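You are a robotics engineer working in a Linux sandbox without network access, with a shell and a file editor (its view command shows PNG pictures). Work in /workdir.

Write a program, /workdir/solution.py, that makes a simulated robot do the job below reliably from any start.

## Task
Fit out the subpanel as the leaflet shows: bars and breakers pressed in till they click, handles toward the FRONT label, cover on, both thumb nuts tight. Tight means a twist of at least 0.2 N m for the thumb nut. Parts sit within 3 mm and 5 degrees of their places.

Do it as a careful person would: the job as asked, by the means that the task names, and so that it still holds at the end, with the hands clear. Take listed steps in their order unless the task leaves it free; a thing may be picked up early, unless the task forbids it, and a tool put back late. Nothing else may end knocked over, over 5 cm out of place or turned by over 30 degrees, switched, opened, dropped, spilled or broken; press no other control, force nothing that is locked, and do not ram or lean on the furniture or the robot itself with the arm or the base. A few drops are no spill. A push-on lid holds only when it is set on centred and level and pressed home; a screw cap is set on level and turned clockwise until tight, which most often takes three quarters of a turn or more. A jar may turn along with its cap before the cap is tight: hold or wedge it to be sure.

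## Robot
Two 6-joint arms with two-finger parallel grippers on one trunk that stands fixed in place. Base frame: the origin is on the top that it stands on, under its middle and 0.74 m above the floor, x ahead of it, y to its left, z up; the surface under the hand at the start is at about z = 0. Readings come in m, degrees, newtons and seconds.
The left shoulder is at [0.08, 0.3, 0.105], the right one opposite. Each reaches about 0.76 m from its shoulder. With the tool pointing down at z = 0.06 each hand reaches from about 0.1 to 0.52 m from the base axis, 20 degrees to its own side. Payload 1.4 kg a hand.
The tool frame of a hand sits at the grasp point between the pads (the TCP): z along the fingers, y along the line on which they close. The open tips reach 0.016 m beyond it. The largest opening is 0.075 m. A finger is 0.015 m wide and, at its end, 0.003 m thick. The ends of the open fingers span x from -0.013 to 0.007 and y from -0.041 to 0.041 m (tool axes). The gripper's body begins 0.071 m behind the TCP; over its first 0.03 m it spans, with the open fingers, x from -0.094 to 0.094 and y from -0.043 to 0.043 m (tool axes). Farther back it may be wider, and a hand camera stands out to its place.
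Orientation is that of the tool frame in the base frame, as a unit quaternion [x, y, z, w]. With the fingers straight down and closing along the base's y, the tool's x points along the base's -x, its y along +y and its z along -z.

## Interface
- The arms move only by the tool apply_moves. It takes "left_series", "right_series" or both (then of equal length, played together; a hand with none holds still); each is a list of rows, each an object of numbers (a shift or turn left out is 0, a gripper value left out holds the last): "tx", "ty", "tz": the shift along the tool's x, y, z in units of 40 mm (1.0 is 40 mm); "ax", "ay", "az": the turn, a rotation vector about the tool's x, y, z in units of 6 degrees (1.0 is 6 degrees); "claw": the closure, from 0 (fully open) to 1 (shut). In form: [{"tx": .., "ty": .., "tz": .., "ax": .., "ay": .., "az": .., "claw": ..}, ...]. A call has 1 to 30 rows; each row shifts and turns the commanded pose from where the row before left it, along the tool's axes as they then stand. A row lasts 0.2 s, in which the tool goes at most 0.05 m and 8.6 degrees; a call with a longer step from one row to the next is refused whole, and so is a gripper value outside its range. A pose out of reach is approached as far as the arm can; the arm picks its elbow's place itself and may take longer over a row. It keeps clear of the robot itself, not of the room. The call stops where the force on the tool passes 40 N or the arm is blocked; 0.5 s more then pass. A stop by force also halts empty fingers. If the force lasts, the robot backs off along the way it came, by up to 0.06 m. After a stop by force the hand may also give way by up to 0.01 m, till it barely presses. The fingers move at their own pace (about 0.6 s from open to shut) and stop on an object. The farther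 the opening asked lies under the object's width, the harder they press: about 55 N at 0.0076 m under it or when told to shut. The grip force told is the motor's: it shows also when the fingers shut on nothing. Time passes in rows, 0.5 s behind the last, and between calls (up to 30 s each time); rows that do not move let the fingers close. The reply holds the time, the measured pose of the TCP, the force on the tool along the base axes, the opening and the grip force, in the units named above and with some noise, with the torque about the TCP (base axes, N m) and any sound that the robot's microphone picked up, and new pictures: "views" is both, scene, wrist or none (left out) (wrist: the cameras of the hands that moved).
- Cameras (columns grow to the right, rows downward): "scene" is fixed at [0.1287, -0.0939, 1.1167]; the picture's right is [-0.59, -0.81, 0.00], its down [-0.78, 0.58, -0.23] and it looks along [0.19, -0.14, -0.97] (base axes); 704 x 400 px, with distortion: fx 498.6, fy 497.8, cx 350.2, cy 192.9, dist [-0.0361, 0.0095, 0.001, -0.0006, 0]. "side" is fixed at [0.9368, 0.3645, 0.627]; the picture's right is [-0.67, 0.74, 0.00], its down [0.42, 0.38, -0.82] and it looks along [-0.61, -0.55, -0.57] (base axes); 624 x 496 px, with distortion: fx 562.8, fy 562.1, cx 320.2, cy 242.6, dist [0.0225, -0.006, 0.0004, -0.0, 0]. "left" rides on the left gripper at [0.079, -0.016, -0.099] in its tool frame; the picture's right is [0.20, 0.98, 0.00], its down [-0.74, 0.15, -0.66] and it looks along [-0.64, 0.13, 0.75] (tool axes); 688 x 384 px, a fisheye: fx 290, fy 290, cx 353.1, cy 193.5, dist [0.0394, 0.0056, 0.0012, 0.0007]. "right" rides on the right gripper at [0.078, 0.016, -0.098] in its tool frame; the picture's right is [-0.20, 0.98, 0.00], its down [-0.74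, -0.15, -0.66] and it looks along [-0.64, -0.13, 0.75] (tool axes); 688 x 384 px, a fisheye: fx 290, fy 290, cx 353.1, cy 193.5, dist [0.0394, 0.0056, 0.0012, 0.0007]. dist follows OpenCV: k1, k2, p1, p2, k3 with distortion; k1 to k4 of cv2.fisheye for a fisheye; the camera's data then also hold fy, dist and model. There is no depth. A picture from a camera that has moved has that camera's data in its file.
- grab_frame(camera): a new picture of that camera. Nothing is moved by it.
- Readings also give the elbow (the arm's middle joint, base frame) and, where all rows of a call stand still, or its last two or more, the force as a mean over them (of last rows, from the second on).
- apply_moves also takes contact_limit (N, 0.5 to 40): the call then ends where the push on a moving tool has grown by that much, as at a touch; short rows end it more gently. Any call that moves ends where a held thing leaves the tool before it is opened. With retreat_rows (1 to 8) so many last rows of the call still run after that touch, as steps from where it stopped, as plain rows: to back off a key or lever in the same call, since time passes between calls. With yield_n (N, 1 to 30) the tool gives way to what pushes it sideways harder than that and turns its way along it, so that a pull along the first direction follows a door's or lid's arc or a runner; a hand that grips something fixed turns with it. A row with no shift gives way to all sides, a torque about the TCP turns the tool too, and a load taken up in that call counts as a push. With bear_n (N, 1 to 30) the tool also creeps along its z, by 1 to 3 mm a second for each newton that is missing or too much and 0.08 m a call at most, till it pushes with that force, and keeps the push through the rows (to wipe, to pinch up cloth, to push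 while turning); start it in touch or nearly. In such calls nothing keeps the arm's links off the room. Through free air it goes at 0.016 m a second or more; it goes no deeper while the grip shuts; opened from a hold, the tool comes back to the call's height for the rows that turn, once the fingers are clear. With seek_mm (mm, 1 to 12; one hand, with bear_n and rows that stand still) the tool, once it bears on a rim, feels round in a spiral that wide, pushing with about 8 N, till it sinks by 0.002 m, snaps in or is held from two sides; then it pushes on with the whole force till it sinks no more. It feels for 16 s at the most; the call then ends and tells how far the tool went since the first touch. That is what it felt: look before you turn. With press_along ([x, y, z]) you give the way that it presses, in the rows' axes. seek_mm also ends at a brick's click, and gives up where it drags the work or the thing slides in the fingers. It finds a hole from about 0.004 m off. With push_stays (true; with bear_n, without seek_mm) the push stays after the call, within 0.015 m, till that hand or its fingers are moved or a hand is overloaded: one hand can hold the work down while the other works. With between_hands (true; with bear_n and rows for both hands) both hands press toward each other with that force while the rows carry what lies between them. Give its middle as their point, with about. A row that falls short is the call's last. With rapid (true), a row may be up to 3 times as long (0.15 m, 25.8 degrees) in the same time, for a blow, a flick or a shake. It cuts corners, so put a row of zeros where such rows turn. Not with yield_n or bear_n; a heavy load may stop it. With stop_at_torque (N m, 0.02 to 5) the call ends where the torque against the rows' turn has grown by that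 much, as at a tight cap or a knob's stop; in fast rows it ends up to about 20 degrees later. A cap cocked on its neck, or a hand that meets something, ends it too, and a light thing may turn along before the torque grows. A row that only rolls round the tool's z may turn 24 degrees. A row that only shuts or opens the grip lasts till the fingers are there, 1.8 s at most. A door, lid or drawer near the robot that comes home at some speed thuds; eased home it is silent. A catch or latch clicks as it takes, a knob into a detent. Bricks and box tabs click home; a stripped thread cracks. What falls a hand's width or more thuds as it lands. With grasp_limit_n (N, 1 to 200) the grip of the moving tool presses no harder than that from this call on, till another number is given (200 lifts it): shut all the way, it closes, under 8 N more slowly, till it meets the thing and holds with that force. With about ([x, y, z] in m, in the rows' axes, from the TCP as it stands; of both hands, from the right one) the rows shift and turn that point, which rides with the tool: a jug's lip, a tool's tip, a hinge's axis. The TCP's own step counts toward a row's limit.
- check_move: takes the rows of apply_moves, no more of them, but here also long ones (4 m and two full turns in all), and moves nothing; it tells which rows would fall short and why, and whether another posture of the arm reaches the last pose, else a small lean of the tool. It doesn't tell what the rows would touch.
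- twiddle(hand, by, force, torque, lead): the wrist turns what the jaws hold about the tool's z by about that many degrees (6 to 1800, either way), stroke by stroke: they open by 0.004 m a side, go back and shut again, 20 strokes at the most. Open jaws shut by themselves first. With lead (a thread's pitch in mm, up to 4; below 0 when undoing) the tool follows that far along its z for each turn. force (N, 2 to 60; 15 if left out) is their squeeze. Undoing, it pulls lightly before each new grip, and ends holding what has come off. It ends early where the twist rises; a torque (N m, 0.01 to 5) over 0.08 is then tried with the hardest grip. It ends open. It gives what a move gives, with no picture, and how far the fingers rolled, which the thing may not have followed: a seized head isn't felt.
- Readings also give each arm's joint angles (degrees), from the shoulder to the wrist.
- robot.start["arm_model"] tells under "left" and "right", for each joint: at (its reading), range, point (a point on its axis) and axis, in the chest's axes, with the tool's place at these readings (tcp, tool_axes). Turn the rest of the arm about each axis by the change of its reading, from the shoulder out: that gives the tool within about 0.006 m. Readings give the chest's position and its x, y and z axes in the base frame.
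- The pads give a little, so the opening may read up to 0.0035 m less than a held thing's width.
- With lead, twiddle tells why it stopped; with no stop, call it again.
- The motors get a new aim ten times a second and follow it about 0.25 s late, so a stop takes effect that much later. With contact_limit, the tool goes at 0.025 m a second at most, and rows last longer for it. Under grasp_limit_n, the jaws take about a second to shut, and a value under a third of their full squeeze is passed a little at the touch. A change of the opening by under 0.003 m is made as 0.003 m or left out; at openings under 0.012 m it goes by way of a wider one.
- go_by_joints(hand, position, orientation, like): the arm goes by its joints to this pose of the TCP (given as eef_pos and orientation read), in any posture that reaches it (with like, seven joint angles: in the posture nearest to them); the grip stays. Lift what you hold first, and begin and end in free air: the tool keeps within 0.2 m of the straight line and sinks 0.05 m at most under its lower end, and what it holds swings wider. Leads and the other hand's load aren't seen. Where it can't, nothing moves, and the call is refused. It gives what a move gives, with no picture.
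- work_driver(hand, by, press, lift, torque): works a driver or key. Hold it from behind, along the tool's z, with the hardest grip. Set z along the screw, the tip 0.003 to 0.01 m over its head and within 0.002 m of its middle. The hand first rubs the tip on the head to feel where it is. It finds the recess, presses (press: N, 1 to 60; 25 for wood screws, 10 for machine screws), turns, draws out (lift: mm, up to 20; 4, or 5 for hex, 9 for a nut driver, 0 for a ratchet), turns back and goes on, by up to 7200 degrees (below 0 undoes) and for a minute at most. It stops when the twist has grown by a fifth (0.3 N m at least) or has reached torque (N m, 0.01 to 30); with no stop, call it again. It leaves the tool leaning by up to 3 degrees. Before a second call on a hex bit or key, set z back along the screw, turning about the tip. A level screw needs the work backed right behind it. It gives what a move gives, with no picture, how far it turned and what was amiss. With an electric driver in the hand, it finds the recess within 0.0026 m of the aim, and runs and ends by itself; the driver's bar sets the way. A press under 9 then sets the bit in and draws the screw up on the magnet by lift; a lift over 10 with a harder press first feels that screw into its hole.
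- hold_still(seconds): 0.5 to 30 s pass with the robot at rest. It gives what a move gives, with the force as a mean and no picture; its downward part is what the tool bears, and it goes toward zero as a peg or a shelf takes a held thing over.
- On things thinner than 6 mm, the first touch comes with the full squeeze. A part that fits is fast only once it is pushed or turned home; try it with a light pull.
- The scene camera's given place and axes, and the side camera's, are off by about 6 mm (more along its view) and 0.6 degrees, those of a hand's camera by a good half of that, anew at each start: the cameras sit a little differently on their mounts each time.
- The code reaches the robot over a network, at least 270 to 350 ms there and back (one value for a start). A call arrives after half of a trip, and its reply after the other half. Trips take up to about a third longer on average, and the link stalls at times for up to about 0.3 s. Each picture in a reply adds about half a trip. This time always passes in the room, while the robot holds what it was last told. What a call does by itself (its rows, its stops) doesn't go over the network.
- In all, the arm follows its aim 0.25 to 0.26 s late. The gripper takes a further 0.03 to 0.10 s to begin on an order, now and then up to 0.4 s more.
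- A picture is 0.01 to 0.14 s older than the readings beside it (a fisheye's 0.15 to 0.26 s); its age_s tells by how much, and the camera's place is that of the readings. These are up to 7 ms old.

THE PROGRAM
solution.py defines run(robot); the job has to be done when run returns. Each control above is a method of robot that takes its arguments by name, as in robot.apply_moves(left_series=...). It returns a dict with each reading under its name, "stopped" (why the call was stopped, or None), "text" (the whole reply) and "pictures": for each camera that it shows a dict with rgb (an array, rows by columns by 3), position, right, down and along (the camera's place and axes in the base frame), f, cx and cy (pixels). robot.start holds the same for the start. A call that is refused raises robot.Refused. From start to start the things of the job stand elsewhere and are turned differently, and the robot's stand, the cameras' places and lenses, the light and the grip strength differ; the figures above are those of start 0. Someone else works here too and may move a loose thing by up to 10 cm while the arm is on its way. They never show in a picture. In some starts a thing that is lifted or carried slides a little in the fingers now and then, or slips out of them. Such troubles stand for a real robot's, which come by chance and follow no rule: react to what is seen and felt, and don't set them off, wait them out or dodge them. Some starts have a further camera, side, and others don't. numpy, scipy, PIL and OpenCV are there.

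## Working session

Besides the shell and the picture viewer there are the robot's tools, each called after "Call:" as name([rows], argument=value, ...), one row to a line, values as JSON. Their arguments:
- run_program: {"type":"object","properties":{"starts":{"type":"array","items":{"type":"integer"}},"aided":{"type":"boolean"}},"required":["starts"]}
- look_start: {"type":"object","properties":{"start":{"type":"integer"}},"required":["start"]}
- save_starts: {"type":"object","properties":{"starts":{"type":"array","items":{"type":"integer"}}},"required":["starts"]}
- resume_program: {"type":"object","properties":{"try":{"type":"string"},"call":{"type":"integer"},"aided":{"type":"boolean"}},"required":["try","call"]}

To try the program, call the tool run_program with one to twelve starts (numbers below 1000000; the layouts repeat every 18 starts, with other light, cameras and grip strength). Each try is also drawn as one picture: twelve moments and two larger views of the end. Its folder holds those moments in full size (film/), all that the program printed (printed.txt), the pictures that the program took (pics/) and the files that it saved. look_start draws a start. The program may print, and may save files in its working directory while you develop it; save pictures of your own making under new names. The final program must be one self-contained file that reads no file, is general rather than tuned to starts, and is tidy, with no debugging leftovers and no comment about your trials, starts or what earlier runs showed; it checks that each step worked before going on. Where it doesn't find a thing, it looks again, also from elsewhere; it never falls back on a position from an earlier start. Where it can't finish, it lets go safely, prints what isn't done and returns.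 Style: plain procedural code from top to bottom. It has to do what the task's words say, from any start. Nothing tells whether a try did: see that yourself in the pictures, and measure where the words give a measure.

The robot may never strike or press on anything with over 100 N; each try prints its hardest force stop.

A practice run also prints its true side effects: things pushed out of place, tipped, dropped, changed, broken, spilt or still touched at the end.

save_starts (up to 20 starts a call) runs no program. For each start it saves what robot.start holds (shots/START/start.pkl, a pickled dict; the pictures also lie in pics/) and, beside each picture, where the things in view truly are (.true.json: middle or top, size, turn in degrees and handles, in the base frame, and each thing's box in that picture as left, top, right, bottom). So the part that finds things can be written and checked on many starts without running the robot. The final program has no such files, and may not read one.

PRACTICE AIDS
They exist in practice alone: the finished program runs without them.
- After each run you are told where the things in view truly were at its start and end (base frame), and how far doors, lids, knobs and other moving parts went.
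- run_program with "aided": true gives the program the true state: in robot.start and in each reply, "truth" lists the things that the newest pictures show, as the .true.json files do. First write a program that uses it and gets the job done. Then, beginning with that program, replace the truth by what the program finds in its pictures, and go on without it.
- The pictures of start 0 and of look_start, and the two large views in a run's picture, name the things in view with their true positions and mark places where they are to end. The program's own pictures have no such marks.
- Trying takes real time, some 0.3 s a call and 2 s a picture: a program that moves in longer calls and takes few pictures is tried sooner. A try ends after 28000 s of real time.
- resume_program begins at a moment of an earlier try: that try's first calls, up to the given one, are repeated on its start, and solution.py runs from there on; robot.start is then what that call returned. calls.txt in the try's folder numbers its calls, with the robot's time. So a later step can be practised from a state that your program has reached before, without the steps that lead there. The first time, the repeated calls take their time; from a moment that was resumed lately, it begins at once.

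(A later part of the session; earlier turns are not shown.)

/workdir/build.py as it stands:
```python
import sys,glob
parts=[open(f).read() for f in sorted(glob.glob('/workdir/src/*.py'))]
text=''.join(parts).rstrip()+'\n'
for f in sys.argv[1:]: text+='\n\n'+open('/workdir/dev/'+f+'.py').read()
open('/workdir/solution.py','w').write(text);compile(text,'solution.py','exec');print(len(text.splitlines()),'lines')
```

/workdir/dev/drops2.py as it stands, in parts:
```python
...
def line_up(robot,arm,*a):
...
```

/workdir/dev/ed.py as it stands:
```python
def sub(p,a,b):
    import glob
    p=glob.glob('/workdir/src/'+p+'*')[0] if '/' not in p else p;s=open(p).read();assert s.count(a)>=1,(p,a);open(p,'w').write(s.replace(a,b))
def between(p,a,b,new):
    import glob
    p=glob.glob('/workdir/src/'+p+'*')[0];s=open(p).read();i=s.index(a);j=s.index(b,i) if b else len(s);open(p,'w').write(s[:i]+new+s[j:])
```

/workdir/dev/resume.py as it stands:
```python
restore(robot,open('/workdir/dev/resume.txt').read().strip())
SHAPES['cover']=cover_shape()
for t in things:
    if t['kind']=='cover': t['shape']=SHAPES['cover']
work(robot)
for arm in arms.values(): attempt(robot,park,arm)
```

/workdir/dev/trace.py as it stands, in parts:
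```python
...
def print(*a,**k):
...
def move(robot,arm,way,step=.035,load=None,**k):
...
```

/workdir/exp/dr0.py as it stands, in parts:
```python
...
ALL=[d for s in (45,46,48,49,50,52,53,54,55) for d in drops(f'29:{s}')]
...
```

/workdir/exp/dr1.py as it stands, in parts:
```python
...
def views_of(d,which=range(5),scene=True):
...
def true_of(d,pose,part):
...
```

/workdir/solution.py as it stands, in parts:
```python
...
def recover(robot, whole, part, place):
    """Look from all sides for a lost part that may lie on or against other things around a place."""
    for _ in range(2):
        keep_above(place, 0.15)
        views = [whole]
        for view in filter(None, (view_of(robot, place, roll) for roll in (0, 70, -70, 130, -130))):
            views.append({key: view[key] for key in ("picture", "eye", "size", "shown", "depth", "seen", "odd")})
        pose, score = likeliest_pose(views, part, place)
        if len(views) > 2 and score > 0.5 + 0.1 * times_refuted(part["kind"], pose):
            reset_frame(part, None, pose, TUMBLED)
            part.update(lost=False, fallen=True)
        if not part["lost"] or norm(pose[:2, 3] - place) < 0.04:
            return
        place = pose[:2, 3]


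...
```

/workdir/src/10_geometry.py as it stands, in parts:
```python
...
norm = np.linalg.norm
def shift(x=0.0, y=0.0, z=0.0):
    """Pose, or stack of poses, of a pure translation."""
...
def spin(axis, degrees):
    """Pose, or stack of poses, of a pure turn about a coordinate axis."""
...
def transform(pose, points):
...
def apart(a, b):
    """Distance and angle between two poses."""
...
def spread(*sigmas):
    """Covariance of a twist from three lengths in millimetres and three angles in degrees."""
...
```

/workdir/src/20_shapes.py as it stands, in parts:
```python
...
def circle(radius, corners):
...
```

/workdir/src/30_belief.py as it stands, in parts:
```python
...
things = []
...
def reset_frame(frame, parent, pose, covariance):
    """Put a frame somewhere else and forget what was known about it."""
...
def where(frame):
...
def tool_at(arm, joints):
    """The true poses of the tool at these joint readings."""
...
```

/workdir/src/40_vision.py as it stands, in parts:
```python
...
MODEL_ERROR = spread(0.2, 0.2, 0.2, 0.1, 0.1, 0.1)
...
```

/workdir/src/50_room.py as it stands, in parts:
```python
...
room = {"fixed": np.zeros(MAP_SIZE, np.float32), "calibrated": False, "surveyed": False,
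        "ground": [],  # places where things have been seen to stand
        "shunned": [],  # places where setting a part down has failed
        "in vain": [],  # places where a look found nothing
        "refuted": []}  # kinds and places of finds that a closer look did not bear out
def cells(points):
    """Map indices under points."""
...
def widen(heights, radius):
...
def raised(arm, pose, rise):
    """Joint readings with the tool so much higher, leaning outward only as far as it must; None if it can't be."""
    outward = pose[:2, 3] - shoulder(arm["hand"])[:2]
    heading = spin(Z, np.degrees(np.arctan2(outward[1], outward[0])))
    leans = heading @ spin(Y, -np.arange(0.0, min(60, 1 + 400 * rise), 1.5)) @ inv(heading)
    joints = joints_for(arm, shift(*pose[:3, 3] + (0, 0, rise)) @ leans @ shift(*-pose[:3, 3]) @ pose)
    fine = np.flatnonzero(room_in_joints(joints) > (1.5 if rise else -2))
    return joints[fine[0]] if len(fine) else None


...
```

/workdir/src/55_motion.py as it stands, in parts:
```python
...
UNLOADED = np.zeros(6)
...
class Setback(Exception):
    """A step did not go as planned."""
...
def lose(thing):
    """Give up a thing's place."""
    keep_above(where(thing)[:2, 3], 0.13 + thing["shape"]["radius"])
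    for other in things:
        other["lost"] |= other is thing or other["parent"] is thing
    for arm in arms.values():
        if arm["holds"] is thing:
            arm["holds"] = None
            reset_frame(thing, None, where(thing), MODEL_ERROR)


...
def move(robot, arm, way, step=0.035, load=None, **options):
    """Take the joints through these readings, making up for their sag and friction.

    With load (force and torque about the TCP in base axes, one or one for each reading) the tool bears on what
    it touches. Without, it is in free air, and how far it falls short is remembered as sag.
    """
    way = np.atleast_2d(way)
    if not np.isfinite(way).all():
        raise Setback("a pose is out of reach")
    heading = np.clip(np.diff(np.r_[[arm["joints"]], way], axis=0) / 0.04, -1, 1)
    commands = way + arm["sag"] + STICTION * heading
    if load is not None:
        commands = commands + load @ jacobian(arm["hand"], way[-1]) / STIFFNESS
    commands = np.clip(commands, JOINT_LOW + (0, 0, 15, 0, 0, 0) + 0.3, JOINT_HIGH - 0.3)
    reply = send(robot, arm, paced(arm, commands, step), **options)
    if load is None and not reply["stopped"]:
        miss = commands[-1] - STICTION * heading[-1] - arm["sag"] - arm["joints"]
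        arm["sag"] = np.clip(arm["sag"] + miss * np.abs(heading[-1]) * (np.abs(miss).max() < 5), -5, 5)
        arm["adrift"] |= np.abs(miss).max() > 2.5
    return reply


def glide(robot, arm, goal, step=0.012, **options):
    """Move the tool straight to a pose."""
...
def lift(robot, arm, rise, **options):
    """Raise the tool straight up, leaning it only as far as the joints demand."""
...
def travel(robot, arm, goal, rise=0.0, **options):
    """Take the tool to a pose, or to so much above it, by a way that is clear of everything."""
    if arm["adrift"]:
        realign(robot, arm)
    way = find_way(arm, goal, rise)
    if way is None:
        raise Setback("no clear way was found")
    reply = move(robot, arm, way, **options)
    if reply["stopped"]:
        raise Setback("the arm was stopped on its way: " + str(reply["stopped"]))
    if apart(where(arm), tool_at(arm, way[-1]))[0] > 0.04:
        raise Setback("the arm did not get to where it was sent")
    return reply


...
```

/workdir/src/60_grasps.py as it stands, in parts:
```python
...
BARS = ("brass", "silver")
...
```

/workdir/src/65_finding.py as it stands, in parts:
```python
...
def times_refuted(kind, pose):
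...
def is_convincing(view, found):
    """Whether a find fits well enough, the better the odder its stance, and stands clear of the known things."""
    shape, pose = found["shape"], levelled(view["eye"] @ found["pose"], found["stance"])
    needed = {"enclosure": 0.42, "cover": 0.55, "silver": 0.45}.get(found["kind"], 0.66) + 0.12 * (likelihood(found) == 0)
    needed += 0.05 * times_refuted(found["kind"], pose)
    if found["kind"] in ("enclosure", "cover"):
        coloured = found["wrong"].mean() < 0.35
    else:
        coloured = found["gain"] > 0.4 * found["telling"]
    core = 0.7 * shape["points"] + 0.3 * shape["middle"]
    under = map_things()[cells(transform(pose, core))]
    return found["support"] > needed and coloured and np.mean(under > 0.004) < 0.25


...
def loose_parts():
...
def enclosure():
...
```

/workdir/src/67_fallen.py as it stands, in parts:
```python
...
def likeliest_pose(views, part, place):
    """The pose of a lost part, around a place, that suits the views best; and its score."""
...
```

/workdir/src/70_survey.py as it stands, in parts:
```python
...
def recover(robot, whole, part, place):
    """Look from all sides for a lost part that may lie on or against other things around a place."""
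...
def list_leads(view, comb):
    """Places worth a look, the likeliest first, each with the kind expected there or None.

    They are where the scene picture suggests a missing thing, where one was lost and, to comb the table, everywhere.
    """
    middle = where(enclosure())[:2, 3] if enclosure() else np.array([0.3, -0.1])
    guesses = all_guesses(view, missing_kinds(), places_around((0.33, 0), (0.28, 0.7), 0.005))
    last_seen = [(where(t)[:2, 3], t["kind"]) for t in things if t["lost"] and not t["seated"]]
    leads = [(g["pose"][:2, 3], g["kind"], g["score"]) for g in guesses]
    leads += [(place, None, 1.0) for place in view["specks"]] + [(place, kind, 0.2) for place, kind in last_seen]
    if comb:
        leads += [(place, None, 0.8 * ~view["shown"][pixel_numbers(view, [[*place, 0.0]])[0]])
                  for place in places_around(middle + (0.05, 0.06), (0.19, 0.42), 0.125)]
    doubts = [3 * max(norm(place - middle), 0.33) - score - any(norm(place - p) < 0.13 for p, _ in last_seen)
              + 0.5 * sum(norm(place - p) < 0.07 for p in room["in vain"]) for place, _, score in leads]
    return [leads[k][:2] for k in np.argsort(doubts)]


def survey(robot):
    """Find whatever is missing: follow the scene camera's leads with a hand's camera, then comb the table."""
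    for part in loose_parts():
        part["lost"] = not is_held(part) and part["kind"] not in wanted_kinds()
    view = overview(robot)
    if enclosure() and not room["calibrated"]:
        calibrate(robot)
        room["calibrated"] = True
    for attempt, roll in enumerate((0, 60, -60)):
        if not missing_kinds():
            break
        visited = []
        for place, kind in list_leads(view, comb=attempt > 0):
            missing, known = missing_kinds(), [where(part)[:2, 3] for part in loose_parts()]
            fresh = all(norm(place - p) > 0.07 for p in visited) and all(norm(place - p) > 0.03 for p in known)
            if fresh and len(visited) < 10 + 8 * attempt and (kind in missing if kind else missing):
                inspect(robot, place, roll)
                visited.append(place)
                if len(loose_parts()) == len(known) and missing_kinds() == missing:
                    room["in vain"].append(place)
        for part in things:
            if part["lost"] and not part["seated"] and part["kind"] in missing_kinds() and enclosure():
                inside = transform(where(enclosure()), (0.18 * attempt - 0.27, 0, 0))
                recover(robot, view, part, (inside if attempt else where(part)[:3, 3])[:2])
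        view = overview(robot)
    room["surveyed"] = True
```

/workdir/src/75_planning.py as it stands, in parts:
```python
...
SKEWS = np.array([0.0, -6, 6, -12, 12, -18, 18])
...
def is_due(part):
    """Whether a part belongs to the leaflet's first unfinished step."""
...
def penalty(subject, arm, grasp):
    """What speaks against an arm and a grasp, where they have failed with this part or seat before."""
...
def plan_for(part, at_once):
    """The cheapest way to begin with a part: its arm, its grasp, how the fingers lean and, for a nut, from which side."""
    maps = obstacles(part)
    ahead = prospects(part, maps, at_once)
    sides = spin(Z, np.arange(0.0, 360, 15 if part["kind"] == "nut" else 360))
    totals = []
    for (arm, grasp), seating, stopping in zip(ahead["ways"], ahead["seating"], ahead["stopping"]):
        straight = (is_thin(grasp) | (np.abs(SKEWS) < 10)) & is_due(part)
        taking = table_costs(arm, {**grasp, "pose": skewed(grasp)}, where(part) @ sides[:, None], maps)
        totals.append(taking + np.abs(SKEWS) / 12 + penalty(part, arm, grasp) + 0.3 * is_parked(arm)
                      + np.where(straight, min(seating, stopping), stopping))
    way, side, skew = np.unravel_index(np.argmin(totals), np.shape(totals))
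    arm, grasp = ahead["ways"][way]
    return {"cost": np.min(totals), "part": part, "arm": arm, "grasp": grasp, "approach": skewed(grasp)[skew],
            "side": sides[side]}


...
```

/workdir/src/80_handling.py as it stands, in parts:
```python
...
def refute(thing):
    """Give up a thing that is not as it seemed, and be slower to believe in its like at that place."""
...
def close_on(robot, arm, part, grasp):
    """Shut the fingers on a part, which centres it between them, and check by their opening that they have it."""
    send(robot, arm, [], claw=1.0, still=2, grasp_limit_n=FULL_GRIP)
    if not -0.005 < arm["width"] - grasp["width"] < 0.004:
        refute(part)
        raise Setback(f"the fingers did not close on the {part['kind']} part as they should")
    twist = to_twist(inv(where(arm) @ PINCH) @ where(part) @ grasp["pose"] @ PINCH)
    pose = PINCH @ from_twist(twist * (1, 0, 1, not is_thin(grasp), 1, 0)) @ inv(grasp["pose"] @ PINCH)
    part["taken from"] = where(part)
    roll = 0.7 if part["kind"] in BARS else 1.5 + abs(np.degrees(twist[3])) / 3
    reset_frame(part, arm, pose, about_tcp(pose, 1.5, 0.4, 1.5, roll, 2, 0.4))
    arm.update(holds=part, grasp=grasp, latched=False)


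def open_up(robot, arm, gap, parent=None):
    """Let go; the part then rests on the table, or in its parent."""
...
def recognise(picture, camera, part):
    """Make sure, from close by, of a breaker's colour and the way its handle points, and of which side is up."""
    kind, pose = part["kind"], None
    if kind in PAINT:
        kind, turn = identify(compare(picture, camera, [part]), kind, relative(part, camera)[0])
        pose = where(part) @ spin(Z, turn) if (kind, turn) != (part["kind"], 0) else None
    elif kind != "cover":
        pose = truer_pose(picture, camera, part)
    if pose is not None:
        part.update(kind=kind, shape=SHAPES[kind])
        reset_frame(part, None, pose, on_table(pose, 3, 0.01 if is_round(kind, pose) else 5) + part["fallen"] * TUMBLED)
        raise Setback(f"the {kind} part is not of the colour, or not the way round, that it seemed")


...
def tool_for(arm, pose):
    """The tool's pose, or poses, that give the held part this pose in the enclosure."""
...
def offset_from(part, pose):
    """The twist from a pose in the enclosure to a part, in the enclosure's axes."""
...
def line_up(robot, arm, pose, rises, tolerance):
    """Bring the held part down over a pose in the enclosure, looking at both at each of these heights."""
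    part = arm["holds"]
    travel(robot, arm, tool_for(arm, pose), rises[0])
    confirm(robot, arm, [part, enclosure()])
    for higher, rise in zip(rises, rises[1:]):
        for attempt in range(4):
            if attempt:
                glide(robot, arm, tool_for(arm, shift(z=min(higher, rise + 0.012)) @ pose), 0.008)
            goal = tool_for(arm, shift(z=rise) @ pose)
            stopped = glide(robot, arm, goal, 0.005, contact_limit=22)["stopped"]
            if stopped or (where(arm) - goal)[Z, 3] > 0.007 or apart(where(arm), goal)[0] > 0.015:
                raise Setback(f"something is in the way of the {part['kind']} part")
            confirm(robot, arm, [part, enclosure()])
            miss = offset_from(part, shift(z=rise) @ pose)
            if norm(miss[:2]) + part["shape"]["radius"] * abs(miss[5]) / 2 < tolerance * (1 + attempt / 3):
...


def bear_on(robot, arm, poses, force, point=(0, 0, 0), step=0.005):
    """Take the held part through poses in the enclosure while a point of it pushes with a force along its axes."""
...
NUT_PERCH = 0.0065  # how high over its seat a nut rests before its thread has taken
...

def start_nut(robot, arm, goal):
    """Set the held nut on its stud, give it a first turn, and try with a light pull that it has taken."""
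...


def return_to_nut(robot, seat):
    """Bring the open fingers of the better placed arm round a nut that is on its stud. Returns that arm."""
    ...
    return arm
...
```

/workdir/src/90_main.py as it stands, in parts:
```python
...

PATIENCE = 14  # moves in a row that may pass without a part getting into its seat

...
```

```bash
cd /workdir; python - <<'EOF'
exec(open('/workdir/dev/ed.py').read())
sub('50_','min(60, 1 + 400 * rise)','min(60, 1 + 900 * rise)')
# stops in free air are setbacks
sub('55_','''    if load is None and not reply["stopped"]:
        miss =''','''    if load is None:
        if reply["stopped"]:
            raise Setback("the arm was stopped on its way: " + str(reply["stopped"]))
        miss =''')
sub('55_','''    reply = move(robot, arm, way, **options)
    if reply["stopped"]:
        raise Setback("the arm was stopped on its way: " + str(reply["stopped"]))
    if apart(where(arm), tool_at(arm, way[-1]))[0] > 0.04:
        raise Setback("the arm did not get to where it was sent")
    return reply
''','''    move(robot, arm, way, **options)
    if apart(where(arm), tool_at(arm, way[-1]))[0] > 0.04:
        raise Setback("the arm did not get to where it was sent")
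''')
sub('80_','''            stopped = glide(robot, arm, goal, 0.005, contact_limit=22)["stopped"]
            if stopped or (where(arm) - goal)[Z, 3] > 0.007''','''            glide(robot, arm, goal, 0.005, contact_limit=22)
            if (where(arm) - goal)[Z, 3] > 0.007''')
# where a part fell
sub('55_','''            arm["holds"] = None
            reset_frame(thing, None, where(thing), MODEL_ERROR)
''','''            arm["holds"], thing["fell at"] = None, where(thing)[:2, 3]
            reset_frame(thing, None, where(thing), MODEL_ERROR)


def last_place(thing):
    """Where a lost thing left the fingers or, if it didn't, where it was last thought to be."""
    return thing.get("fell at", where(thing)[:2, 3])
''')
sub('80_','''    part["taken from"] = where(part)
''','''    part["taken from"] = where(part)
    part.pop("fell at", None)
''')
sub('70_','last_seen = [(where(t)[:2, 3], t["kind"])','last_seen = [(last_place(t), t["kind"])')
sub('70_','''                inside = transform(where(enclosure()), (0.18 * attempt - 0.27, 0, 0))
                recover(robot, view, part, (inside if attempt else where(part)[:3, 3])[:2])''','''                inside = transform(where(enclosure()), (0.18 * attempt - 0.27, 0, 0))[:2]
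                recover(robot, view, part, inside if attempt else last_place(part))''')
# false finds
sub('65_','''    """Whether a find fits well enough, the better the odder its stance, and stands clear of the known things."""''',
'''    """Whether a find fits well enough and stands clear of the known things.

    It has to fit the better the odder its stance is, the farther it lies from the enclosure, and where
    it lies deep in other clutter, such as a leaflet with its pictures of the parts.
    """''')
sub('65_','''    needed += 0.05 * times_refuted(found["kind"], pose)
''','''    needed += 0.05 * times_refuted(found["kind"], pose)
    if enclosure():
        needed += 1.5 * max(norm((pose - where(enclosure()))[:2, 3]) - 0.45, 0)
    if found["kind"] in (*BARS, "nut"):
        needed += 0.3 * (widen(room["fixed"], 0.02)[cells(pose[:3, 3])] > 0.155)
''')
sub('90_','''            for part in loose_parts():
                part["lost"] = is_due(part)
            room["surveyed"] = False
''','''            for part in filter(is_due, loose_parts()):
                refute(part)
            room["surveyed"] = False
''')
sub('90_','PATIENCE = 14','PATIENCE = 24')
sub('75_','np.abs(SKEWS) / 12 + penalty(part, arm, grasp) + 0.3','np.abs(SKEWS) / 12 + 2 * penalty(part, arm, grasp) + 0.3')
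# which way up
sub('80_','''    """Make sure, from close by, of a breaker's colour and the way its handle points, and of which side is up."""
    kind, pose = part["kind"], None
''','''    """Make sure, from close by, of a breaker's colour and the way its handle points, and of which side is up.

    A bar on end shows too little for that. At every third try the fingers are left to tell.
    """
    kind, pose = part["kind"], None
    on_end = kind in BARS and abs(where(part)[Z, X]) > 0.9
''')
sub('80_','''    elif kind != "cover":
        pose = truer_pose''','''    elif kind != "cover" and not on_end and len(part["failures"]) % 3:
        pose = truer_pose''')
between('80_','def start_nut','def return_to_nut','''def has_taken(robot, arm, perched):
    """Give the held nut a first turn on its stud, and try with a light pull whether its thread has taken."""
    bear_on(robot, arm, perched @ spin(Z, -np.arange(0.0, 121, 5)), (0, 0, -5), step=0.03)
    bear_on(robot, arm, shift(z=0.004) @ perched @ spin(Z, -120), (0, 0, 3))
    return offset_from(arm["holds"], perched)[Z] < 0.003


def start_nut(robot, arm, goal):
    """Set the held nut on its stud. Where it comes down on the stud's tip, tap around till it sinks lower."""
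    nut, seat, pose = arm["holds"], goal["seat"], goal["pose"]
    line_up(robot, arm, pose, (0.045, 0.028, 0.016), 0.001)
    tip = np.inf
    for aside in [(0, 0), *circle(0.0013, 5), *circle(0.0024, 7)]:
        perched = shift(*aside, NUT_PERCH) @ pose
        if tip < np.inf:
            lift(robot, arm, 0.006)
            glide(robot, arm, tool_for(arm, shift(z=0.014) @ perched), 0.02)
        glide(robot, arm, tool_for(arm, shift(z=-0.001) @ perched), 0.004, load=UNLOADED)
        bear_on(robot, arm, perched, (0, 0, -4))
        height = offset_from(nut, pose)[Z]
        if height < tip - 0.002:
            if has_taken(robot, arm, perched):
                break
            tip = height
    else:
        raise Setback("the nut did not take on its stud")
    height = offset_from(nut, pose)[Z]
    move(robot, arm, arm["joints"], load=UNLOADED)
    open_up(robot, arm, 0.012, enclosure())
    reset_frame(nut, enclosure(), seat["pose"] @ shift(z=height), spread(0.3, 0.3, 1, 0.3, 0.3, 0.01))
    nut["seated"], seat["part"] = True, nut


''')
EOF
python build.py hooks trace; cat exp/dr1.py | head -40; grep -n "lift(robot\|glide(robot\|move(robot\|hover(robot" src/*.py | grep -v "load=" | cut -c1-170
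```

```text
2624 lines
exec(open('/workdir/exp/dr0.py').read().split("if __name__")[0])
def views_of(d,which=range(5),scene=True):
    R=d['R'];V=[]
    if scene:
        R.goto(d['over']);V.append(compare(load(R.M[d['over']]['scene']),cameras['scene']))
    for k in which:
        c,h=d['views'][k];R.goto(c);V.append(compare(load(R.M[c][h]),cameras[h]))
    part=min((t for t in things if t['kind']==d['kind'] and t['lost']),key=lambda t:norm(where(t)[:3,3]-d['at']))
    return V,part
def true_of(d,pose,part):
    T=[t for c in [v[0] for v in d['views']]+[d['over']] for t in d['R'].C[c][4].get('truth',[]) if kind_of(t)==d['kind']]
    m=transform(pose,part['shape']['middle']);return min((norm(m-t['centre']) for t in T),default=9)
def show(v,part,pose,z=1.3,r=85):
    P=inv(v['eye'])@pose;e=outline(v['picture'],v['scene'],part,P,3);m=project(v['picture'],transform(P,part['shape']['middle']));m=np.clip(m,(r,r),(688-r,384-r))
    if part['kind']=='cover': r=190;z*=85/190;m=np.array([344,192])
    return draw(v['picture'],[dict(pose=P,edges=e,agreed=np.ones(len(e['points'])))],z,(m[0]-r,m[1]-r,m[0]+r,m[1]+r))[:220,:220]
if __name__=='__main__' and sys.argv[0].endswith('dr1.py'):
    ims=[];lab=[];out={}
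    for i in map(int,sys.argv[2:]):
        d=ALL[i];V,part=views_of(d);t=time.time();pose,score=likeliest_pose(V,part,where(part)[:2,3])
        print(i,d['kind'],'err %.0f'%(1000*true_of(d,pose,part)),round(score,2),'up',pose[2,:3].round(2),'%.0fs'%(time.time()-t),flush=True)
        best=sorted(V[1:],key=lambda v:-len(outline(v['picture'],v['scene'],part,inv(v['eye'])@pose,3)['points']))
        ims+=[show(v,part,pose) for v in best[:2]];lab+=[str(i)]*2;pickle.dump(pose,open(f'/workdir/exp/pose_{i}.pkl','wb'))
    mont(ims,8,1,sys.argv[1],lab)
src/55_motion.py:107:def glide(robot, arm, goal, step=0.012, **options):
src/55_motion.py:112:    return move(robot, arm, way[np.isfinite(way).all(1)], step, **options)
src/55_motion.py:115:def lift(robot, arm, rise, **options):
src/55_motion.py:119:    return move(robot, arm, [joints for joints in way if joints is not None] or arm["joints"], 0.015, **options)
src/55_motion.py:142:    move(robot, arm, way, **options)
src/80_handling.py:38:            hover(robot, arm, aim, 0.012)
src/80_handling.py:118:        hover(robot, arm, shift(*aside) @ where(part) @ plan["approach"], rise)
src/80_handling.py:124:    lift(robot, arm, 0.03)
src/80_handling.py:129:def hover(robot, arm, goal, rise):
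src/80_handling.py:134:    move(robot, arm, joints, 0.012)
src/80_handling.py:151:    glide(robot, arm, shift(z=0.006) @ pose @ inv(part["pose"]), 0.008)
src/80_handling.py:156:    lift(robot, arm, 0.04)
src/80_handling.py:182:                glide(robot, arm, tool_for(arm, shift(z=min(higher, rise + 0.012)) @ pose), 0.008)
src/80_handling.py:184:            glide(robot, arm, goal, 0.005, contact_limit=22)
src/80_handling.py:270:    lift(robot, arm, 0.04)
src/80_handling.py:316:            lift(robot, arm, 0.006)
src/80_handling.py:317:            glide(robot, arm, tool_for(arm, shift(z=0.014) @ perched), 0.02)
src/80_handling.py:362:        move(robot, arm, around_stud(arm, seat, -100, arm["joints"][5])[::-1], 0.03)
src/80_handling.py:376:            lift(robot, arm, 0.03)
src/90_main.py:59:            lift(robot, arm, max(0.02, 0.13 - where(arm)[Z, 3]))
```

```bash
cd /workdir; cat > exp/dr3.py <<'EOF'
exec(open('/workdir/exp/dr1.py').read().split("if __name__=='__main__' and")[0])
for i,d in enumerate(ALL):
    if d['kind'] in sys.argv[1:]:
        V,part=views_of(d);t=time.time();pose,score=likeliest_pose(V,part,where(part)[:2,3])
        print(i,d['kind'],'err %.0f'%(1000*true_of(d,pose,part)),round(score,2),'up',pose[2,:3].round(2),(1000*pose[:3,3]).round(),'%.0fs'%(time.time()-t),flush=True)
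EOF
export OMP_NUM_THREADS=1; python exp/dr3.py nut > /tmp/a0 2>&1 & python exp/dr3.py silver brass > /tmp/a1 2>&1; wait; cat /tmp/a0 /tmp/a1
```

```text
2 nut err 6 3.07 up [ 0.17  0.04 -0.99] [227. -33.  27.] 11s
18 nut err 375 3.02 up [-0.02  0.07 -1.  ] [ 225. -121.   70.] 9s
19 nut err 28 1.85 up [-0.11 -0.2  -0.97] [ 223. -121.   72.] 9s
20 nut err 9 2.95 up [ 0.12 -0.04  0.99] [ 299. -242.   56.] 8s
0 brass err 5 1.26 up [ 0.07  0.7  -0.71] [207.  61.  27.] 11s
1 silver err 7 0.8 up [0.1  0.96 0.24] [183. -87.  15.] 10s
```

```bash
cd /workdir; python - <<'EOF'
exec(open('/workdir/dev/ed.py').read())
sub('70_','''        if len(views) > 2 and score > 0.5 + 0.1 * times_refuted(part["kind"], pose):''','''        if len(views) > 2 and score > (1.0 if part["kind"] == "nut" else 0.5) + 0.1 * times_refuted(part["kind"], pose):''')
EOF
python build.py hooks trace; python -m pyflakes solution.py 2>/dev/null | head; df -h /workdir | tail -1
```

```text
2624 lines
/dev/vda        252G  6.4G   75G   8% /
```

Call:
run_program(starts=[64,65,66,67,68,69,70,71])

```text
start 64: the program ran to its end; ended at 2027 s after 774 calls; force stops 0; side effects: none; picture: runs/031_start64/film.png
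truly, at the start (base frame, m): subpanel enclosure middle [0.295, -0.29, 0.033], turned -90.0 degrees; panel cover middle [0.487, -0.317, 0.01], turned -89.0 degrees; brass ground bar middle [0.471, -0.088, 0.008], turned -99.0 degrees; silver neutral bar middle [0.442, -0.559, 0.008], turned -97.0 degrees; green double breaker middle [0.365, -0.542, 0.033], turned -67.0 degrees; red twenty amp breaker middle [0.202, -0.071, 0.033], turned -91.0 degrees; red twenty amp breaker middle [0.251, -0.506, 0.033], turned -82.0 degrees; blue fifteen amp breaker middle [0.265, -0.025, 0.033], turned -90.0 degrees; yellow twenty five amp breaker middle [0.369, -0.081, 0.012], turned 91.0 degrees; blue fifteen amp breaker middle [0.153, -0.561, 0.033], turned -69.0 degrees; blue fifteen amp breaker middle [0.187, 0.095, 0.012], turned -55.0 degrees; red twenty amp breaker middle [0.388, -0.019, 0.033], turned -84.0 degrees; yellow twenty five amp breaker middle [0.198, -0.617, 0.033], turned -89.0 degrees; red twenty amp breaker middle [0.375, 0.066, 0.033], turned -84.0 degrees; blue fifteen amp breaker middle [0.332, -0.625, 0.033], turned -71.0 degrees; thumb nut middle [0.556, -0.092, 0.008], turned -113.0 degrees
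truly, at the end (base frame, m): subpanel enclosure middle [0.295, -0.29, 0.033], turned -90.0 degrees; panel cover middle [0.295, -0.29, 0.062], turned -90.0 degrees; brass ground bar middle [0.233, -0.26, 0.038], turned 90.0 degrees; silver neutral bar middle [0.357, -0.32, 0.038], turned -90.0 degrees; green double breaker middle [0.295, -0.163, 0.043], turned -90.0 degrees; red twenty amp breaker middle [0.295, -0.226, 0.043], turned -91.0 degrees; red twenty amp breaker middle [0.295, -0.201, 0.043], turned -90.0 degrees; blue fifteen amp breaker middle [0.295, -0.252, 0.043], turned -91.0 degrees; yellow twenty five amp breaker middle [0.295, -0.277, 0.043], turned -91.0 degrees; blue fifteen amp breaker middle [0.295, -0.43, 0.043], turned -90.0 degrees; blue fifteen amp breaker middle [0.295, -0.303, 0.043], turned -90.0 degrees; red twenty amp breaker middle [0.295, -0.404, 0.043], turned -90.0 degrees; yellow twenty five amp breaker middle [0.295, -0.379, 0.043], turned -91.0 degrees; red twenty amp breaker middle [0.295, -0.353, 0.043], turned -90.0 degrees; blue fifteen amp breaker middle [0.295, -0.328, 0.043], turned -90.0 degrees; thumb nut middle [0.359, -0.44, 0.063], turned 146.0 degrees
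Setback: the fingers did not get round the part
The subpanel is fitted out.

start 65: the program ran to its end; ended at 1990 s after 762 calls; force stops 0; side effects: none; picture: runs/031_start65/film.png
truly, at the start (base frame, m): subpanel enclosure middle [0.236, -0.282, 0.033], turned -89.0 degrees; panel cover middle [0.445, -0.29, 0.01], turned -90.0 degrees; brass ground bar middle [0.416, -0.047, 0.008], turned -97.0 degrees; silver neutral bar middle [0.393, -0.523, 0.008], turned -71.0 degrees; green double breaker middle [0.311, -0.546, 0.033], turned -90.0 degrees; red twenty amp breaker middle [0.216, -0.078, 0.033], turned -88.0 degrees; red twenty amp breaker middle [0.106, -0.508, 0.033], turned -81.0 degrees; blue fifteen amp breaker middle [0.109, -0.021, 0.033], turned -73.0 degrees; yellow twenty five amp breaker middle [0.339, -0.081, 0.033], turned -86.0 degrees; blue fifteen amp breaker middle [0.214, -0.541, 0.012], turned -88.0 degrees; blue fifteen amp breaker middle [0.229, 0.08, 0.012], turned 55.0 degrees; red twenty amp breaker middle [0.316, -0.023, 0.033], turned -109.0 degrees; yellow twenty five amp breaker middle [0.183, -0.617, 0.033], turned -90.0 degrees; red twenty amp breaker middle [0.39, 0.042, 0.033], turned -86.0 degrees; blue fifteen amp breaker middle [0.393, -0.632, 0.033], turned -81.0 degrees; thumb nut middle [0.469, -0.002, 0.008], turned -118.0 degrees
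truly, at the end (base frame, m): subpanel enclosure middle [0.236, -0.282, 0.033], turned -89.0 degrees; panel cover middle [0.236, -0.281, 0.062], turned -89.0 degrees; brass ground bar middle [0.173, -0.253, 0.038], turned -89.0 degrees; silver neutral bar middle [0.298, -0.311, 0.038], turned 91.0 degrees; green double breaker middle [0.234, -0.155, 0.043], turned -90.0 degrees; red twenty amp breaker middle [0.234, -0.193, 0.043], turned -89.0 degrees; red twenty amp breaker middle [0.238, -0.396, 0.043], turned -87.0 degrees; blue fifteen amp breaker middle [0.238, -0.422, 0.043], turned -89.0 degrees; yellow twenty five amp breaker middle [0.236, -0.269, 0.043], turned -89.0 degrees; blue fifteen amp breaker middle [0.236, -0.295, 0.043], turned -89.0 degrees; blue fifteen amp breaker middle [0.236, -0.32, 0.043], turned -90.0 degrees; red twenty amp breaker middle [0.235, -0.219, 0.043], turned -90.0 degrees; yellow twenty five amp breaker middle [0.237, -0.371, 0.043], turned -88.0 degrees; red twenty amp breaker middle [0.237, -0.346, 0.043], turned -89.0 degrees; blue fifteen amp breaker middle [0.235, -0.244, 0.043], turned -89.0 degrees; thumb nut middle [0.169, -0.133, 0.063], turned 157.0 degrees
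The subpanel is fitted out.

start 66: the program ran to its end; ended at 1851 s after 736 calls; force stops 0; side effects: none; picture: runs/031_start66/film.png
truly, at the start (base frame, m): subpanel enclosure middle [0.258, -0.34, 0.033], turned -83.0 degrees; panel cover middle [0.488, -0.349, 0.01], turned -87.0 degrees; brass ground bar middle [0.413, -0.004, 0.008], turned -110.0 degrees; silver neutral bar middle [0.472, -0.637, 0.005], turned 104.0 degrees; green double breaker middle [0.378, -0.605, 0.033], turned -89.0 degrees; red twenty amp breaker middle [0.189, -0.126, 0.033], turned -96.0 degrees; red twenty amp breaker middle [0.264, -0.558, 0.033], turned -91.0 degrees; blue fifteen amp breaker middle [0.289, -0.086, 0.033], turned -98.0 degrees; yellow twenty five amp breaker middle [0.383, -0.134, 0.033], turned -90.0 degrees; blue fifteen amp breaker middle [0.27, -0.618, 0.033], turned -85.0 degrees; blue fifteen amp breaker middle [0.176, -0.02, 0.033], turned -116.0 degrees; red twenty amp breaker middle [0.401, -0.081, 0.033], turned -103.0 degrees; yellow twenty five amp breaker middle [0.138, -0.598, 0.033], turned -97.0 degrees; red twenty amp breaker middle [0.307, -0.004, 0.033], turned -117.0 degrees; blue fifteen amp breaker middle [0.392, -0.679, 0.033], turned -77.0 degrees; thumb nut middle [0.456, -0.135, 0.008], turned -110.0 degrees
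truly, at the end (base frame, m): subpanel enclosure middle [0.259, -0.34, 0.033], turned -83.0 degrees; panel cover middle [0.259, -0.34, 0.062], turned -83.0 degrees; brass ground bar middle [0.193, -0.318, 0.038], turned 97.0 degrees; silver neutral bar middle [0.324, -0.362, 0.038], turned -83.0 degrees; green double breaker middle [0.243, -0.214, 0.043], turned -83.0 degrees; red twenty amp breaker middle [0.251, -0.277, 0.043], turned -83.0 degrees; red twenty amp breaker middle [0.272, -0.453, 0.043], turned -83.0 degrees; blue fifteen amp breaker middle [0.263, -0.378, 0.043], turned -83.0 degrees; yellow twenty five amp breaker middle [0.257, -0.327, 0.043], turned -83.0 degrees; blue fifteen amp breaker middle [0.275, -0.479, 0.043], turned -84.0 degrees; blue fifteen amp breaker middle [0.254, -0.302, 0.043], turned -83.0 degrees; red twenty amp breaker middle [0.248, -0.252, 0.043], turned -83.0 degrees; yellow twenty five amp breaker middle [0.269, -0.428, 0.043], turned -83.0 degrees; red twenty amp breaker middle [0.266, -0.403, 0.043], turned -84.0 degrees; blue fifteen amp breaker middle [0.26, -0.353, 0.043], turned -83.0 degrees; thumb nut middle [0.34, -0.481, 0.063], turned -69.0 degrees
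Setback: the fingers did not get round the part
Setback: the blue part is not seen where it should be
The subpanel is fitted out.

start 67: the program ran to its end; ended at 1993 s after 737 calls; force stops 0; side effects: none; picture: runs/031_start67/film.png
truly, at the start (base frame, m): subpanel enclosure middle [0.253, -0.051, 0.033], turned -87.0 degrees; panel cover middle [0.45, -0.037, 0.01], turned -89.0 degrees; brass ground bar middle [0.457, 0.27, 0.008], turned -108.0 degrees; silver neutral bar middle [0.465, -0.312, 0.008], turned -95.0 degrees; green double breaker middle [0.395, -0.278, 0.033], turned -93.0 degrees; red twenty amp breaker middle [0.249, 0.175, 0.033], turned -107.0 degrees; red twenty amp breaker middle [0.267, -0.255, 0.033], turned -94.0 degrees; blue fifteen amp breaker middle [0.158, 0.183, 0.033], turned -124.0 degrees; yellow twenty five amp breaker middle [0.367, 0.176, 0.033], turned -89.0 degrees; blue fifteen amp breaker middle [0.235, -0.308, 0.033], turned -109.0 degrees; blue fifteen amp breaker middle [0.275, 0.27, 0.033], turned -102.0 degrees; red twenty amp breaker middle [0.379, 0.236, 0.033], turned -86.0 degrees; yellow twenty five amp breaker middle [0.284, -0.376, 0.033], turned -95.0 degrees; red twenty amp breaker middle [0.292, 0.336, 0.033], turned -60.0 degrees; blue fifteen amp breaker middle [0.387, -0.37, 0.033], turned -60.0 degrees; thumb nut middle [0.45, 0.189, 0.008], turned -107.0 degrees
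truly, at the end (base frame, m): subpanel enclosure middle [0.254, -0.051, 0.033], turned -88.0 degrees; panel cover middle [0.254, -0.051, 0.062], turned -88.0 degrees; brass ground bar middle [0.19, -0.023, 0.038], turned 92.0 degrees; silver neutral bar middle [0.317, -0.078, 0.038], turned 92.0 degrees; green double breaker middle [0.248, 0.076, 0.043], turned -87.0 degrees; red twenty amp breaker middle [0.251, 0.013, 0.043], turned -88.0 degrees; red twenty amp breaker middle [0.258, -0.165, 0.043], turned -87.0 degrees; blue fifteen amp breaker middle [0.254, -0.063, 0.043], turned -88.0 degrees; yellow twenty five amp breaker middle [0.257, -0.139, 0.043], turned -89.0 degrees; blue fifteen amp breaker middle [0.26, -0.19, 0.043], turned -88.0 degrees; blue fifteen amp breaker middle [0.252, -0.013, 0.043], turned -87.0 degrees; red twenty amp breaker middle [0.256, -0.114, 0.043], turned -90.0 degrees; yellow twenty five amp breaker middle [0.253, -0.038, 0.043], turned -87.0 degrees; red twenty amp breaker middle [0.25, 0.038, 0.043], turned -87.0 degrees; blue fifteen amp breaker middle [0.255, -0.089, 0.043], turned -89.0 degrees; thumb nut middle [0.183, 0.096, 0.063], turned -100.0 degrees
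Setback: a part has slipped out of the fingers
Setback: a part has slipped out of the fingers
The subpanel is fitted out.

start 68: the program ran to its end; ended at 2131 s after 778 calls; force stops 0; side effects: none; picture: runs/031_start68/film.png
truly, at the start (base frame, m): subpanel enclosure middle [0.294, -0.029, 0.033], turned -90.0 degrees; panel cover middle [0.487, -0.045, 0.01], turned -90.0 degrees; brass ground bar middle [0.469, 0.225, 0.008], turned -88.0 degrees; silver neutral bar middle [0.492, -0.31, 0.008], turned -75.0 degrees; green double breaker middle [0.381, -0.261, 0.033], turned -92.0 degrees; red twenty amp breaker middle [0.144, 0.049, 0.033], turned -101.0 degrees; red twenty amp breaker middle [0.245, -0.243, 0.033], turned -71.0 degrees; blue fifteen amp breaker middle [0.151, 0.137, 0.033], turned -86.0 degrees; yellow twenty five amp breaker middle [0.336, 0.173, 0.033], turned -92.0 degrees; blue fifteen amp breaker middle [0.261, -0.297, 0.033], turned -87.0 degrees; blue fifteen amp breaker middle [0.242, 0.242, 0.033], turned -58.0 degrees; red twenty amp breaker middle [0.406, 0.23, 0.033], turned -85.0 degrees; yellow twenty five amp breaker middle [0.178, -0.372, 0.012], turned 153.0 degrees; red twenty amp breaker middle [0.294, 0.331, 0.033], turned -70.0 degrees; blue fifteen amp breaker middle [0.387, -0.369, 0.012], turned -70.0 degrees; thumb nut middle [0.396, 0.285, 0.008], turned -93.0 degrees
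truly, at the end (base frame, m): subpanel enclosure middle [0.293, -0.029, 0.033], turned -90.0 degrees; panel cover middle [0.294, -0.03, 0.062], turned -91.0 degrees; brass ground bar middle [0.232, 0.001, 0.038], turned 89.0 degrees; silver neutral bar middle [0.355, -0.06, 0.038], turned 89.0 degrees; green double breaker middle [0.294, 0.098, 0.043], turned -91.0 degrees; red twenty amp breaker middle [0.293, -0.093, 0.043], turned -90.0 degrees; red twenty amp breaker middle [0.292, -0.144, 0.043], turned -91.0 degrees; blue fifteen amp breaker middle [0.293, -0.068, 0.043], turned -90.0 degrees; yellow twenty five amp breaker middle [0.293, -0.118, 0.043], turned -91.0 degrees; blue fifteen amp breaker middle [0.292, -0.169, 0.043], turned -90.0 degrees; blue fifteen amp breaker middle [0.294, 0.009, 0.043], turned -90.0 degrees; red twenty amp breaker middle [0.294, 0.034, 0.043], turned -90.0 degrees; yellow twenty five amp breaker middle [0.293, -0.017, 0.043], turned -91.0 degrees; red twenty amp breaker middle [0.294, 0.059, 0.043], turned -90.0 degrees; blue fifteen amp breaker middle [0.293, -0.042, 0.043], turned -90.0 degrees; thumb nut middle [0.23, 0.121, 0.063], turned -116.0 degrees
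Setback: the blue part is not seen where it should be
The subpanel is fitted out.

start 69: the program ran to its end; ended at 2750 s after 1230 calls; force stops 0; side effects: none; picture: runs/031_start69/film.png
truly, at the start (base frame, m): subpanel enclosure middle [0.207, -0.302, 0.033], turned -90.0 degrees; panel cover middle [0.395, -0.29, 0.01], turned -90.0 degrees; brass ground bar middle [0.364, -0.056, 0.008], turned -81.0 degrees; silver neutral bar middle [0.394, -0.544, 0.008], turned -74.0 degrees; green double breaker middle [0.299, -0.537, 0.033], turned -86.0 degrees; red twenty amp breaker middle [0.141, -0.082, 0.012], turned 82.0 degrees; red twenty amp breaker middle [0.177, -0.514, 0.033], turned -87.0 degrees; blue fifteen amp breaker middle [0.152, -0.019, 0.033], turned -93.0 degrees; yellow twenty five amp breaker middle [0.241, -0.077, 0.033], turned -101.0 degrees; blue fifteen amp breaker middle [0.198, -0.561, 0.033], turned -84.0 degrees; blue fifteen amp breaker middle [0.136, 0.074, 0.033], turned -89.0 degrees; red twenty amp breaker middle [0.264, -0.016, 0.033], turned -95.0 degrees; yellow twenty five amp breaker middle [0.077, -0.51, 0.033], turned -69.0 degrees; red twenty amp breaker middle [0.336, 0.041, 0.033], turned -94.0 degrees; blue fifteen amp breaker middle [0.268, -0.633, 0.012], turned 178.0 degrees; thumb nut middle [0.441, -0.014, 0.008], turned 134.0 degrees
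truly, at the end (base frame, m): subpanel enclosure middle [0.207, -0.302, 0.033], turned -90.0 degrees; panel cover middle [0.392, -0.291, 0.01], turned -91.0 degrees; brass ground bar middle [0.144, -0.272, 0.038], turned -89.0 degrees; silver neutral bar middle [0.269, -0.332, 0.038], turned 90.0 degrees; green double breaker middle [0.206, -0.175, 0.043], turned -90.0 degrees; red twenty amp breaker middle [0.207, -0.366, 0.043], turned -90.0 degrees; red twenty amp breaker middle [0.207, -0.416, 0.043], turned -91.0 degrees; blue fifteen amp breaker middle [0.206, -0.264, 0.043], turned -90.0 degrees; yellow twenty five amp breaker middle [0.207, -0.289, 0.043], turned -90.0 degrees; blue fifteen amp breaker middle [0.207, -0.442, 0.043], turned -91.0 degrees; blue fifteen amp breaker middle [0.207, -0.34, 0.043], turned -90.0 degrees; red twenty amp breaker middle [0.206, -0.213, 0.043], turned -90.0 degrees; yellow twenty five amp breaker middle [0.207, -0.391, 0.043], turned -91.0 degrees; red twenty amp breaker middle [0.206, -0.239, 0.043], turned -90.0 degrees; blue fifteen amp breaker middle [0.207, -0.315, 0.043], turned -90.0 degrees; thumb nut middle [0.441, -0.014, 0.008], turned 134.0 degrees
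Setback: the cover does not go over its studs
Setback: the cover does not go over its studs
Setback: the cover does not go over its studs
Setback: the cover does not go over its studs
Setback: the cover does not go over its studs
Setback: the cover does not go over its studs
Setback: the cover does not go over its studs
Setback: the cover does not go over its studs
Setback: the cover does not go over its studs
Setback: the cover does not go over its studs
Setback: the cover does not go over its studs
Setback: the cover does not go over its studs
Setback: the cover does not go over its studs
Setback: the cover does not go over its studs
Setback: the cover does not go over its studs
Setback: the cover does not go over its studs
Setback: the cover does not go over its studs
Setback: the cover does not go over its studs
Setback: the cover does not go over its studs
Setback: the cover does not go over its studs
Setback: the cover does not go over its studs
Setback: the cover does not go over its studs
Setback: the cover does not go over its studs
Setback: the cover does not go over its studs
Not done: cover, nut, nut

start 70: the program ran to its end; ended at 1989 s after 750 calls; force stops 0; side effects: none; picture: runs/031_start70/film.png
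truly, at the start (base frame, m): subpanel enclosure middle [0.3, -0.282, 0.033], turned -89.0 degrees; panel cover middle [0.494, -0.314, 0.01], turned -91.0 degrees; brass ground bar middle [0.465, -0.08, 0.008], turned -100.0 degrees; silver neutral bar middle [0.459, -0.563, 0.008], turned -108.0 degrees; green double breaker middle [0.358, -0.558, 0.033], turned -88.0 degrees; red twenty amp breaker middle [0.154, -0.08, 0.033], turned -98.0 degrees; red twenty amp breaker middle [0.172, -0.52, 0.033], turned -107.0 degrees; blue fifteen amp breaker middle [0.26, -0.043, 0.033], turned -83.0 degrees; yellow twenty five amp breaker middle [0.374, -0.073, 0.033], turned -86.0 degrees; blue fifteen amp breaker middle [0.328, -0.492, 0.033], turned -78.0 degrees; blue fifteen amp breaker middle [0.172, 0.035, 0.012], turned 156.0 degrees; red twenty amp breaker middle [0.385, -0.027, 0.033], turned -85.0 degrees; yellow twenty five amp breaker middle [0.247, -0.633, 0.033], turned -87.0 degrees; red twenty amp breaker middle [0.381, 0.073, 0.033], turned -104.0 degrees; blue fifteen amp breaker middle [0.397, -0.643, 0.033], turned -86.0 degrees; thumb nut middle [0.486, 0.031, 0.008], turned -99.0 degrees
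truly, at the end (base frame, m): subpanel enclosure middle [0.3, -0.282, 0.033], turned -89.0 degrees; panel cover middle [0.301, -0.282, 0.062], turned -89.0 degrees; brass ground bar middle [0.237, -0.253, 0.038], turned 91.0 degrees; silver neutral bar middle [0.363, -0.311, 0.038], turned -89.0 degrees; green double breaker middle [0.298, -0.155, 0.043], turned -90.0 degrees; red twenty amp breaker middle [0.298, -0.193, 0.043], turned -88.0 degrees; red twenty amp breaker middle [0.302, -0.397, 0.043], turned -89.0 degrees; blue fifteen amp breaker middle [0.299, -0.244, 0.043], turned -89.0 degrees; yellow twenty five amp breaker middle [0.3, -0.27, 0.043], turned -89.0 degrees; blue fifteen amp breaker middle [0.303, -0.422, 0.043], turned -89.0 degrees; blue fifteen amp breaker middle [0.3, -0.295, 0.043], turned -89.0 degrees; red twenty amp breaker middle [0.299, -0.219, 0.043], turned -89.0 degrees; yellow twenty five amp breaker middle [0.302, -0.371, 0.043], turned -89.0 degrees; red twenty amp breaker middle [0.301, -0.346, 0.043], turned -89.0 degrees; blue fifteen amp breaker middle [0.301, -0.32, 0.043], turned -88.0 degrees; thumb nut middle [0.233, -0.134, 0.063], turned 151.0 degrees
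Setback: a part has slipped out of the fingers
Setback: the fingers did not close on the red part as they should
Setback: the red part is not seen where it should be
The subpanel is fitted out.

start 71: the program ran to its end; ended at 1905 s after 723 calls; force stops 0; side effects: none; picture: runs/031_start71/film.png
truly, at the start (base frame, m): subpanel enclosure middle [0.247, -0.183, 0.033], turned -89.0 degrees; panel cover middle [0.444, -0.179, 0.01], turned -89.0 degrees; brass ground bar middle [0.405, 0.059, 0.008], turned -103.0 degrees; silver neutral bar middle [0.433, -0.443, 0.008], turned -90.0 degrees; green double breaker middle [0.341, -0.421, 0.025], turned -38.0 degrees; red twenty amp breaker middle [0.211, 0.018, 0.033], turned -86.0 degrees; red twenty amp breaker middle [0.155, -0.397, 0.033], turned -74.0 degrees; blue fifteen amp breaker middle [0.223, 0.066, 0.033], turned -84.0 degrees; yellow twenty five amp breaker middle [0.33, 0.02, 0.033], turned -90.0 degrees; blue fifteen amp breaker middle [0.189, -0.462, 0.033], turned -89.0 degrees; blue fifteen amp breaker middle [0.176, 0.172, 0.033], turned -120.0 degrees; red twenty amp breaker middle [0.326, 0.079, 0.033], turned -104.0 degrees; yellow twenty five amp breaker middle [0.197, -0.51, 0.033], turned -95.0 degrees; red twenty amp breaker middle [0.311, 0.153, 0.033], turned -117.0 degrees; blue fifteen amp breaker middle [0.389, -0.544, 0.033], turned -99.0 degrees; thumb nut middle [0.478, 0.044, 0.008], turned -146.0 degrees
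truly, at the end (base frame, m): subpanel enclosure middle [0.247, -0.183, 0.033], turned -90.0 degrees; panel cover middle [0.247, -0.183, 0.062], turned -90.0 degrees; brass ground bar middle [0.185, -0.154, 0.038], turned -89.0 degrees; silver neutral bar middle [0.309, -0.213, 0.038], turned -89.0 degrees; green double breaker middle [0.246, -0.056, 0.043], turned -90.0 degrees; red twenty amp breaker middle [0.247, -0.12, 0.043], turned -90.0 degrees; red twenty amp breaker middle [0.248, -0.297, 0.043], turned -90.0 degrees; blue fifteen amp breaker middle [0.247, -0.145, 0.043], turned -90.0 degrees; yellow twenty five amp breaker middle [0.247, -0.17, 0.043], turned -90.0 degrees; blue fifteen amp breaker middle [0.248, -0.323, 0.043], turned -90.0 degrees; blue fifteen amp breaker middle [0.247, -0.196, 0.043], turned -89.0 degrees; red twenty amp breaker middle [0.246, -0.094, 0.043], turned -91.0 degrees; yellow twenty five amp breaker middle [0.248, -0.272, 0.043], turned -90.0 degrees; red twenty amp breaker middle [0.248, -0.247, 0.043], turned -89.0 degrees; blue fifteen amp breaker middle [0.247, -0.221, 0.043], turned -90.0 degrees; thumb nut middle [0.182, -0.034, 0.063], turned 161.0 degrees
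The subpanel is fitted out.
```

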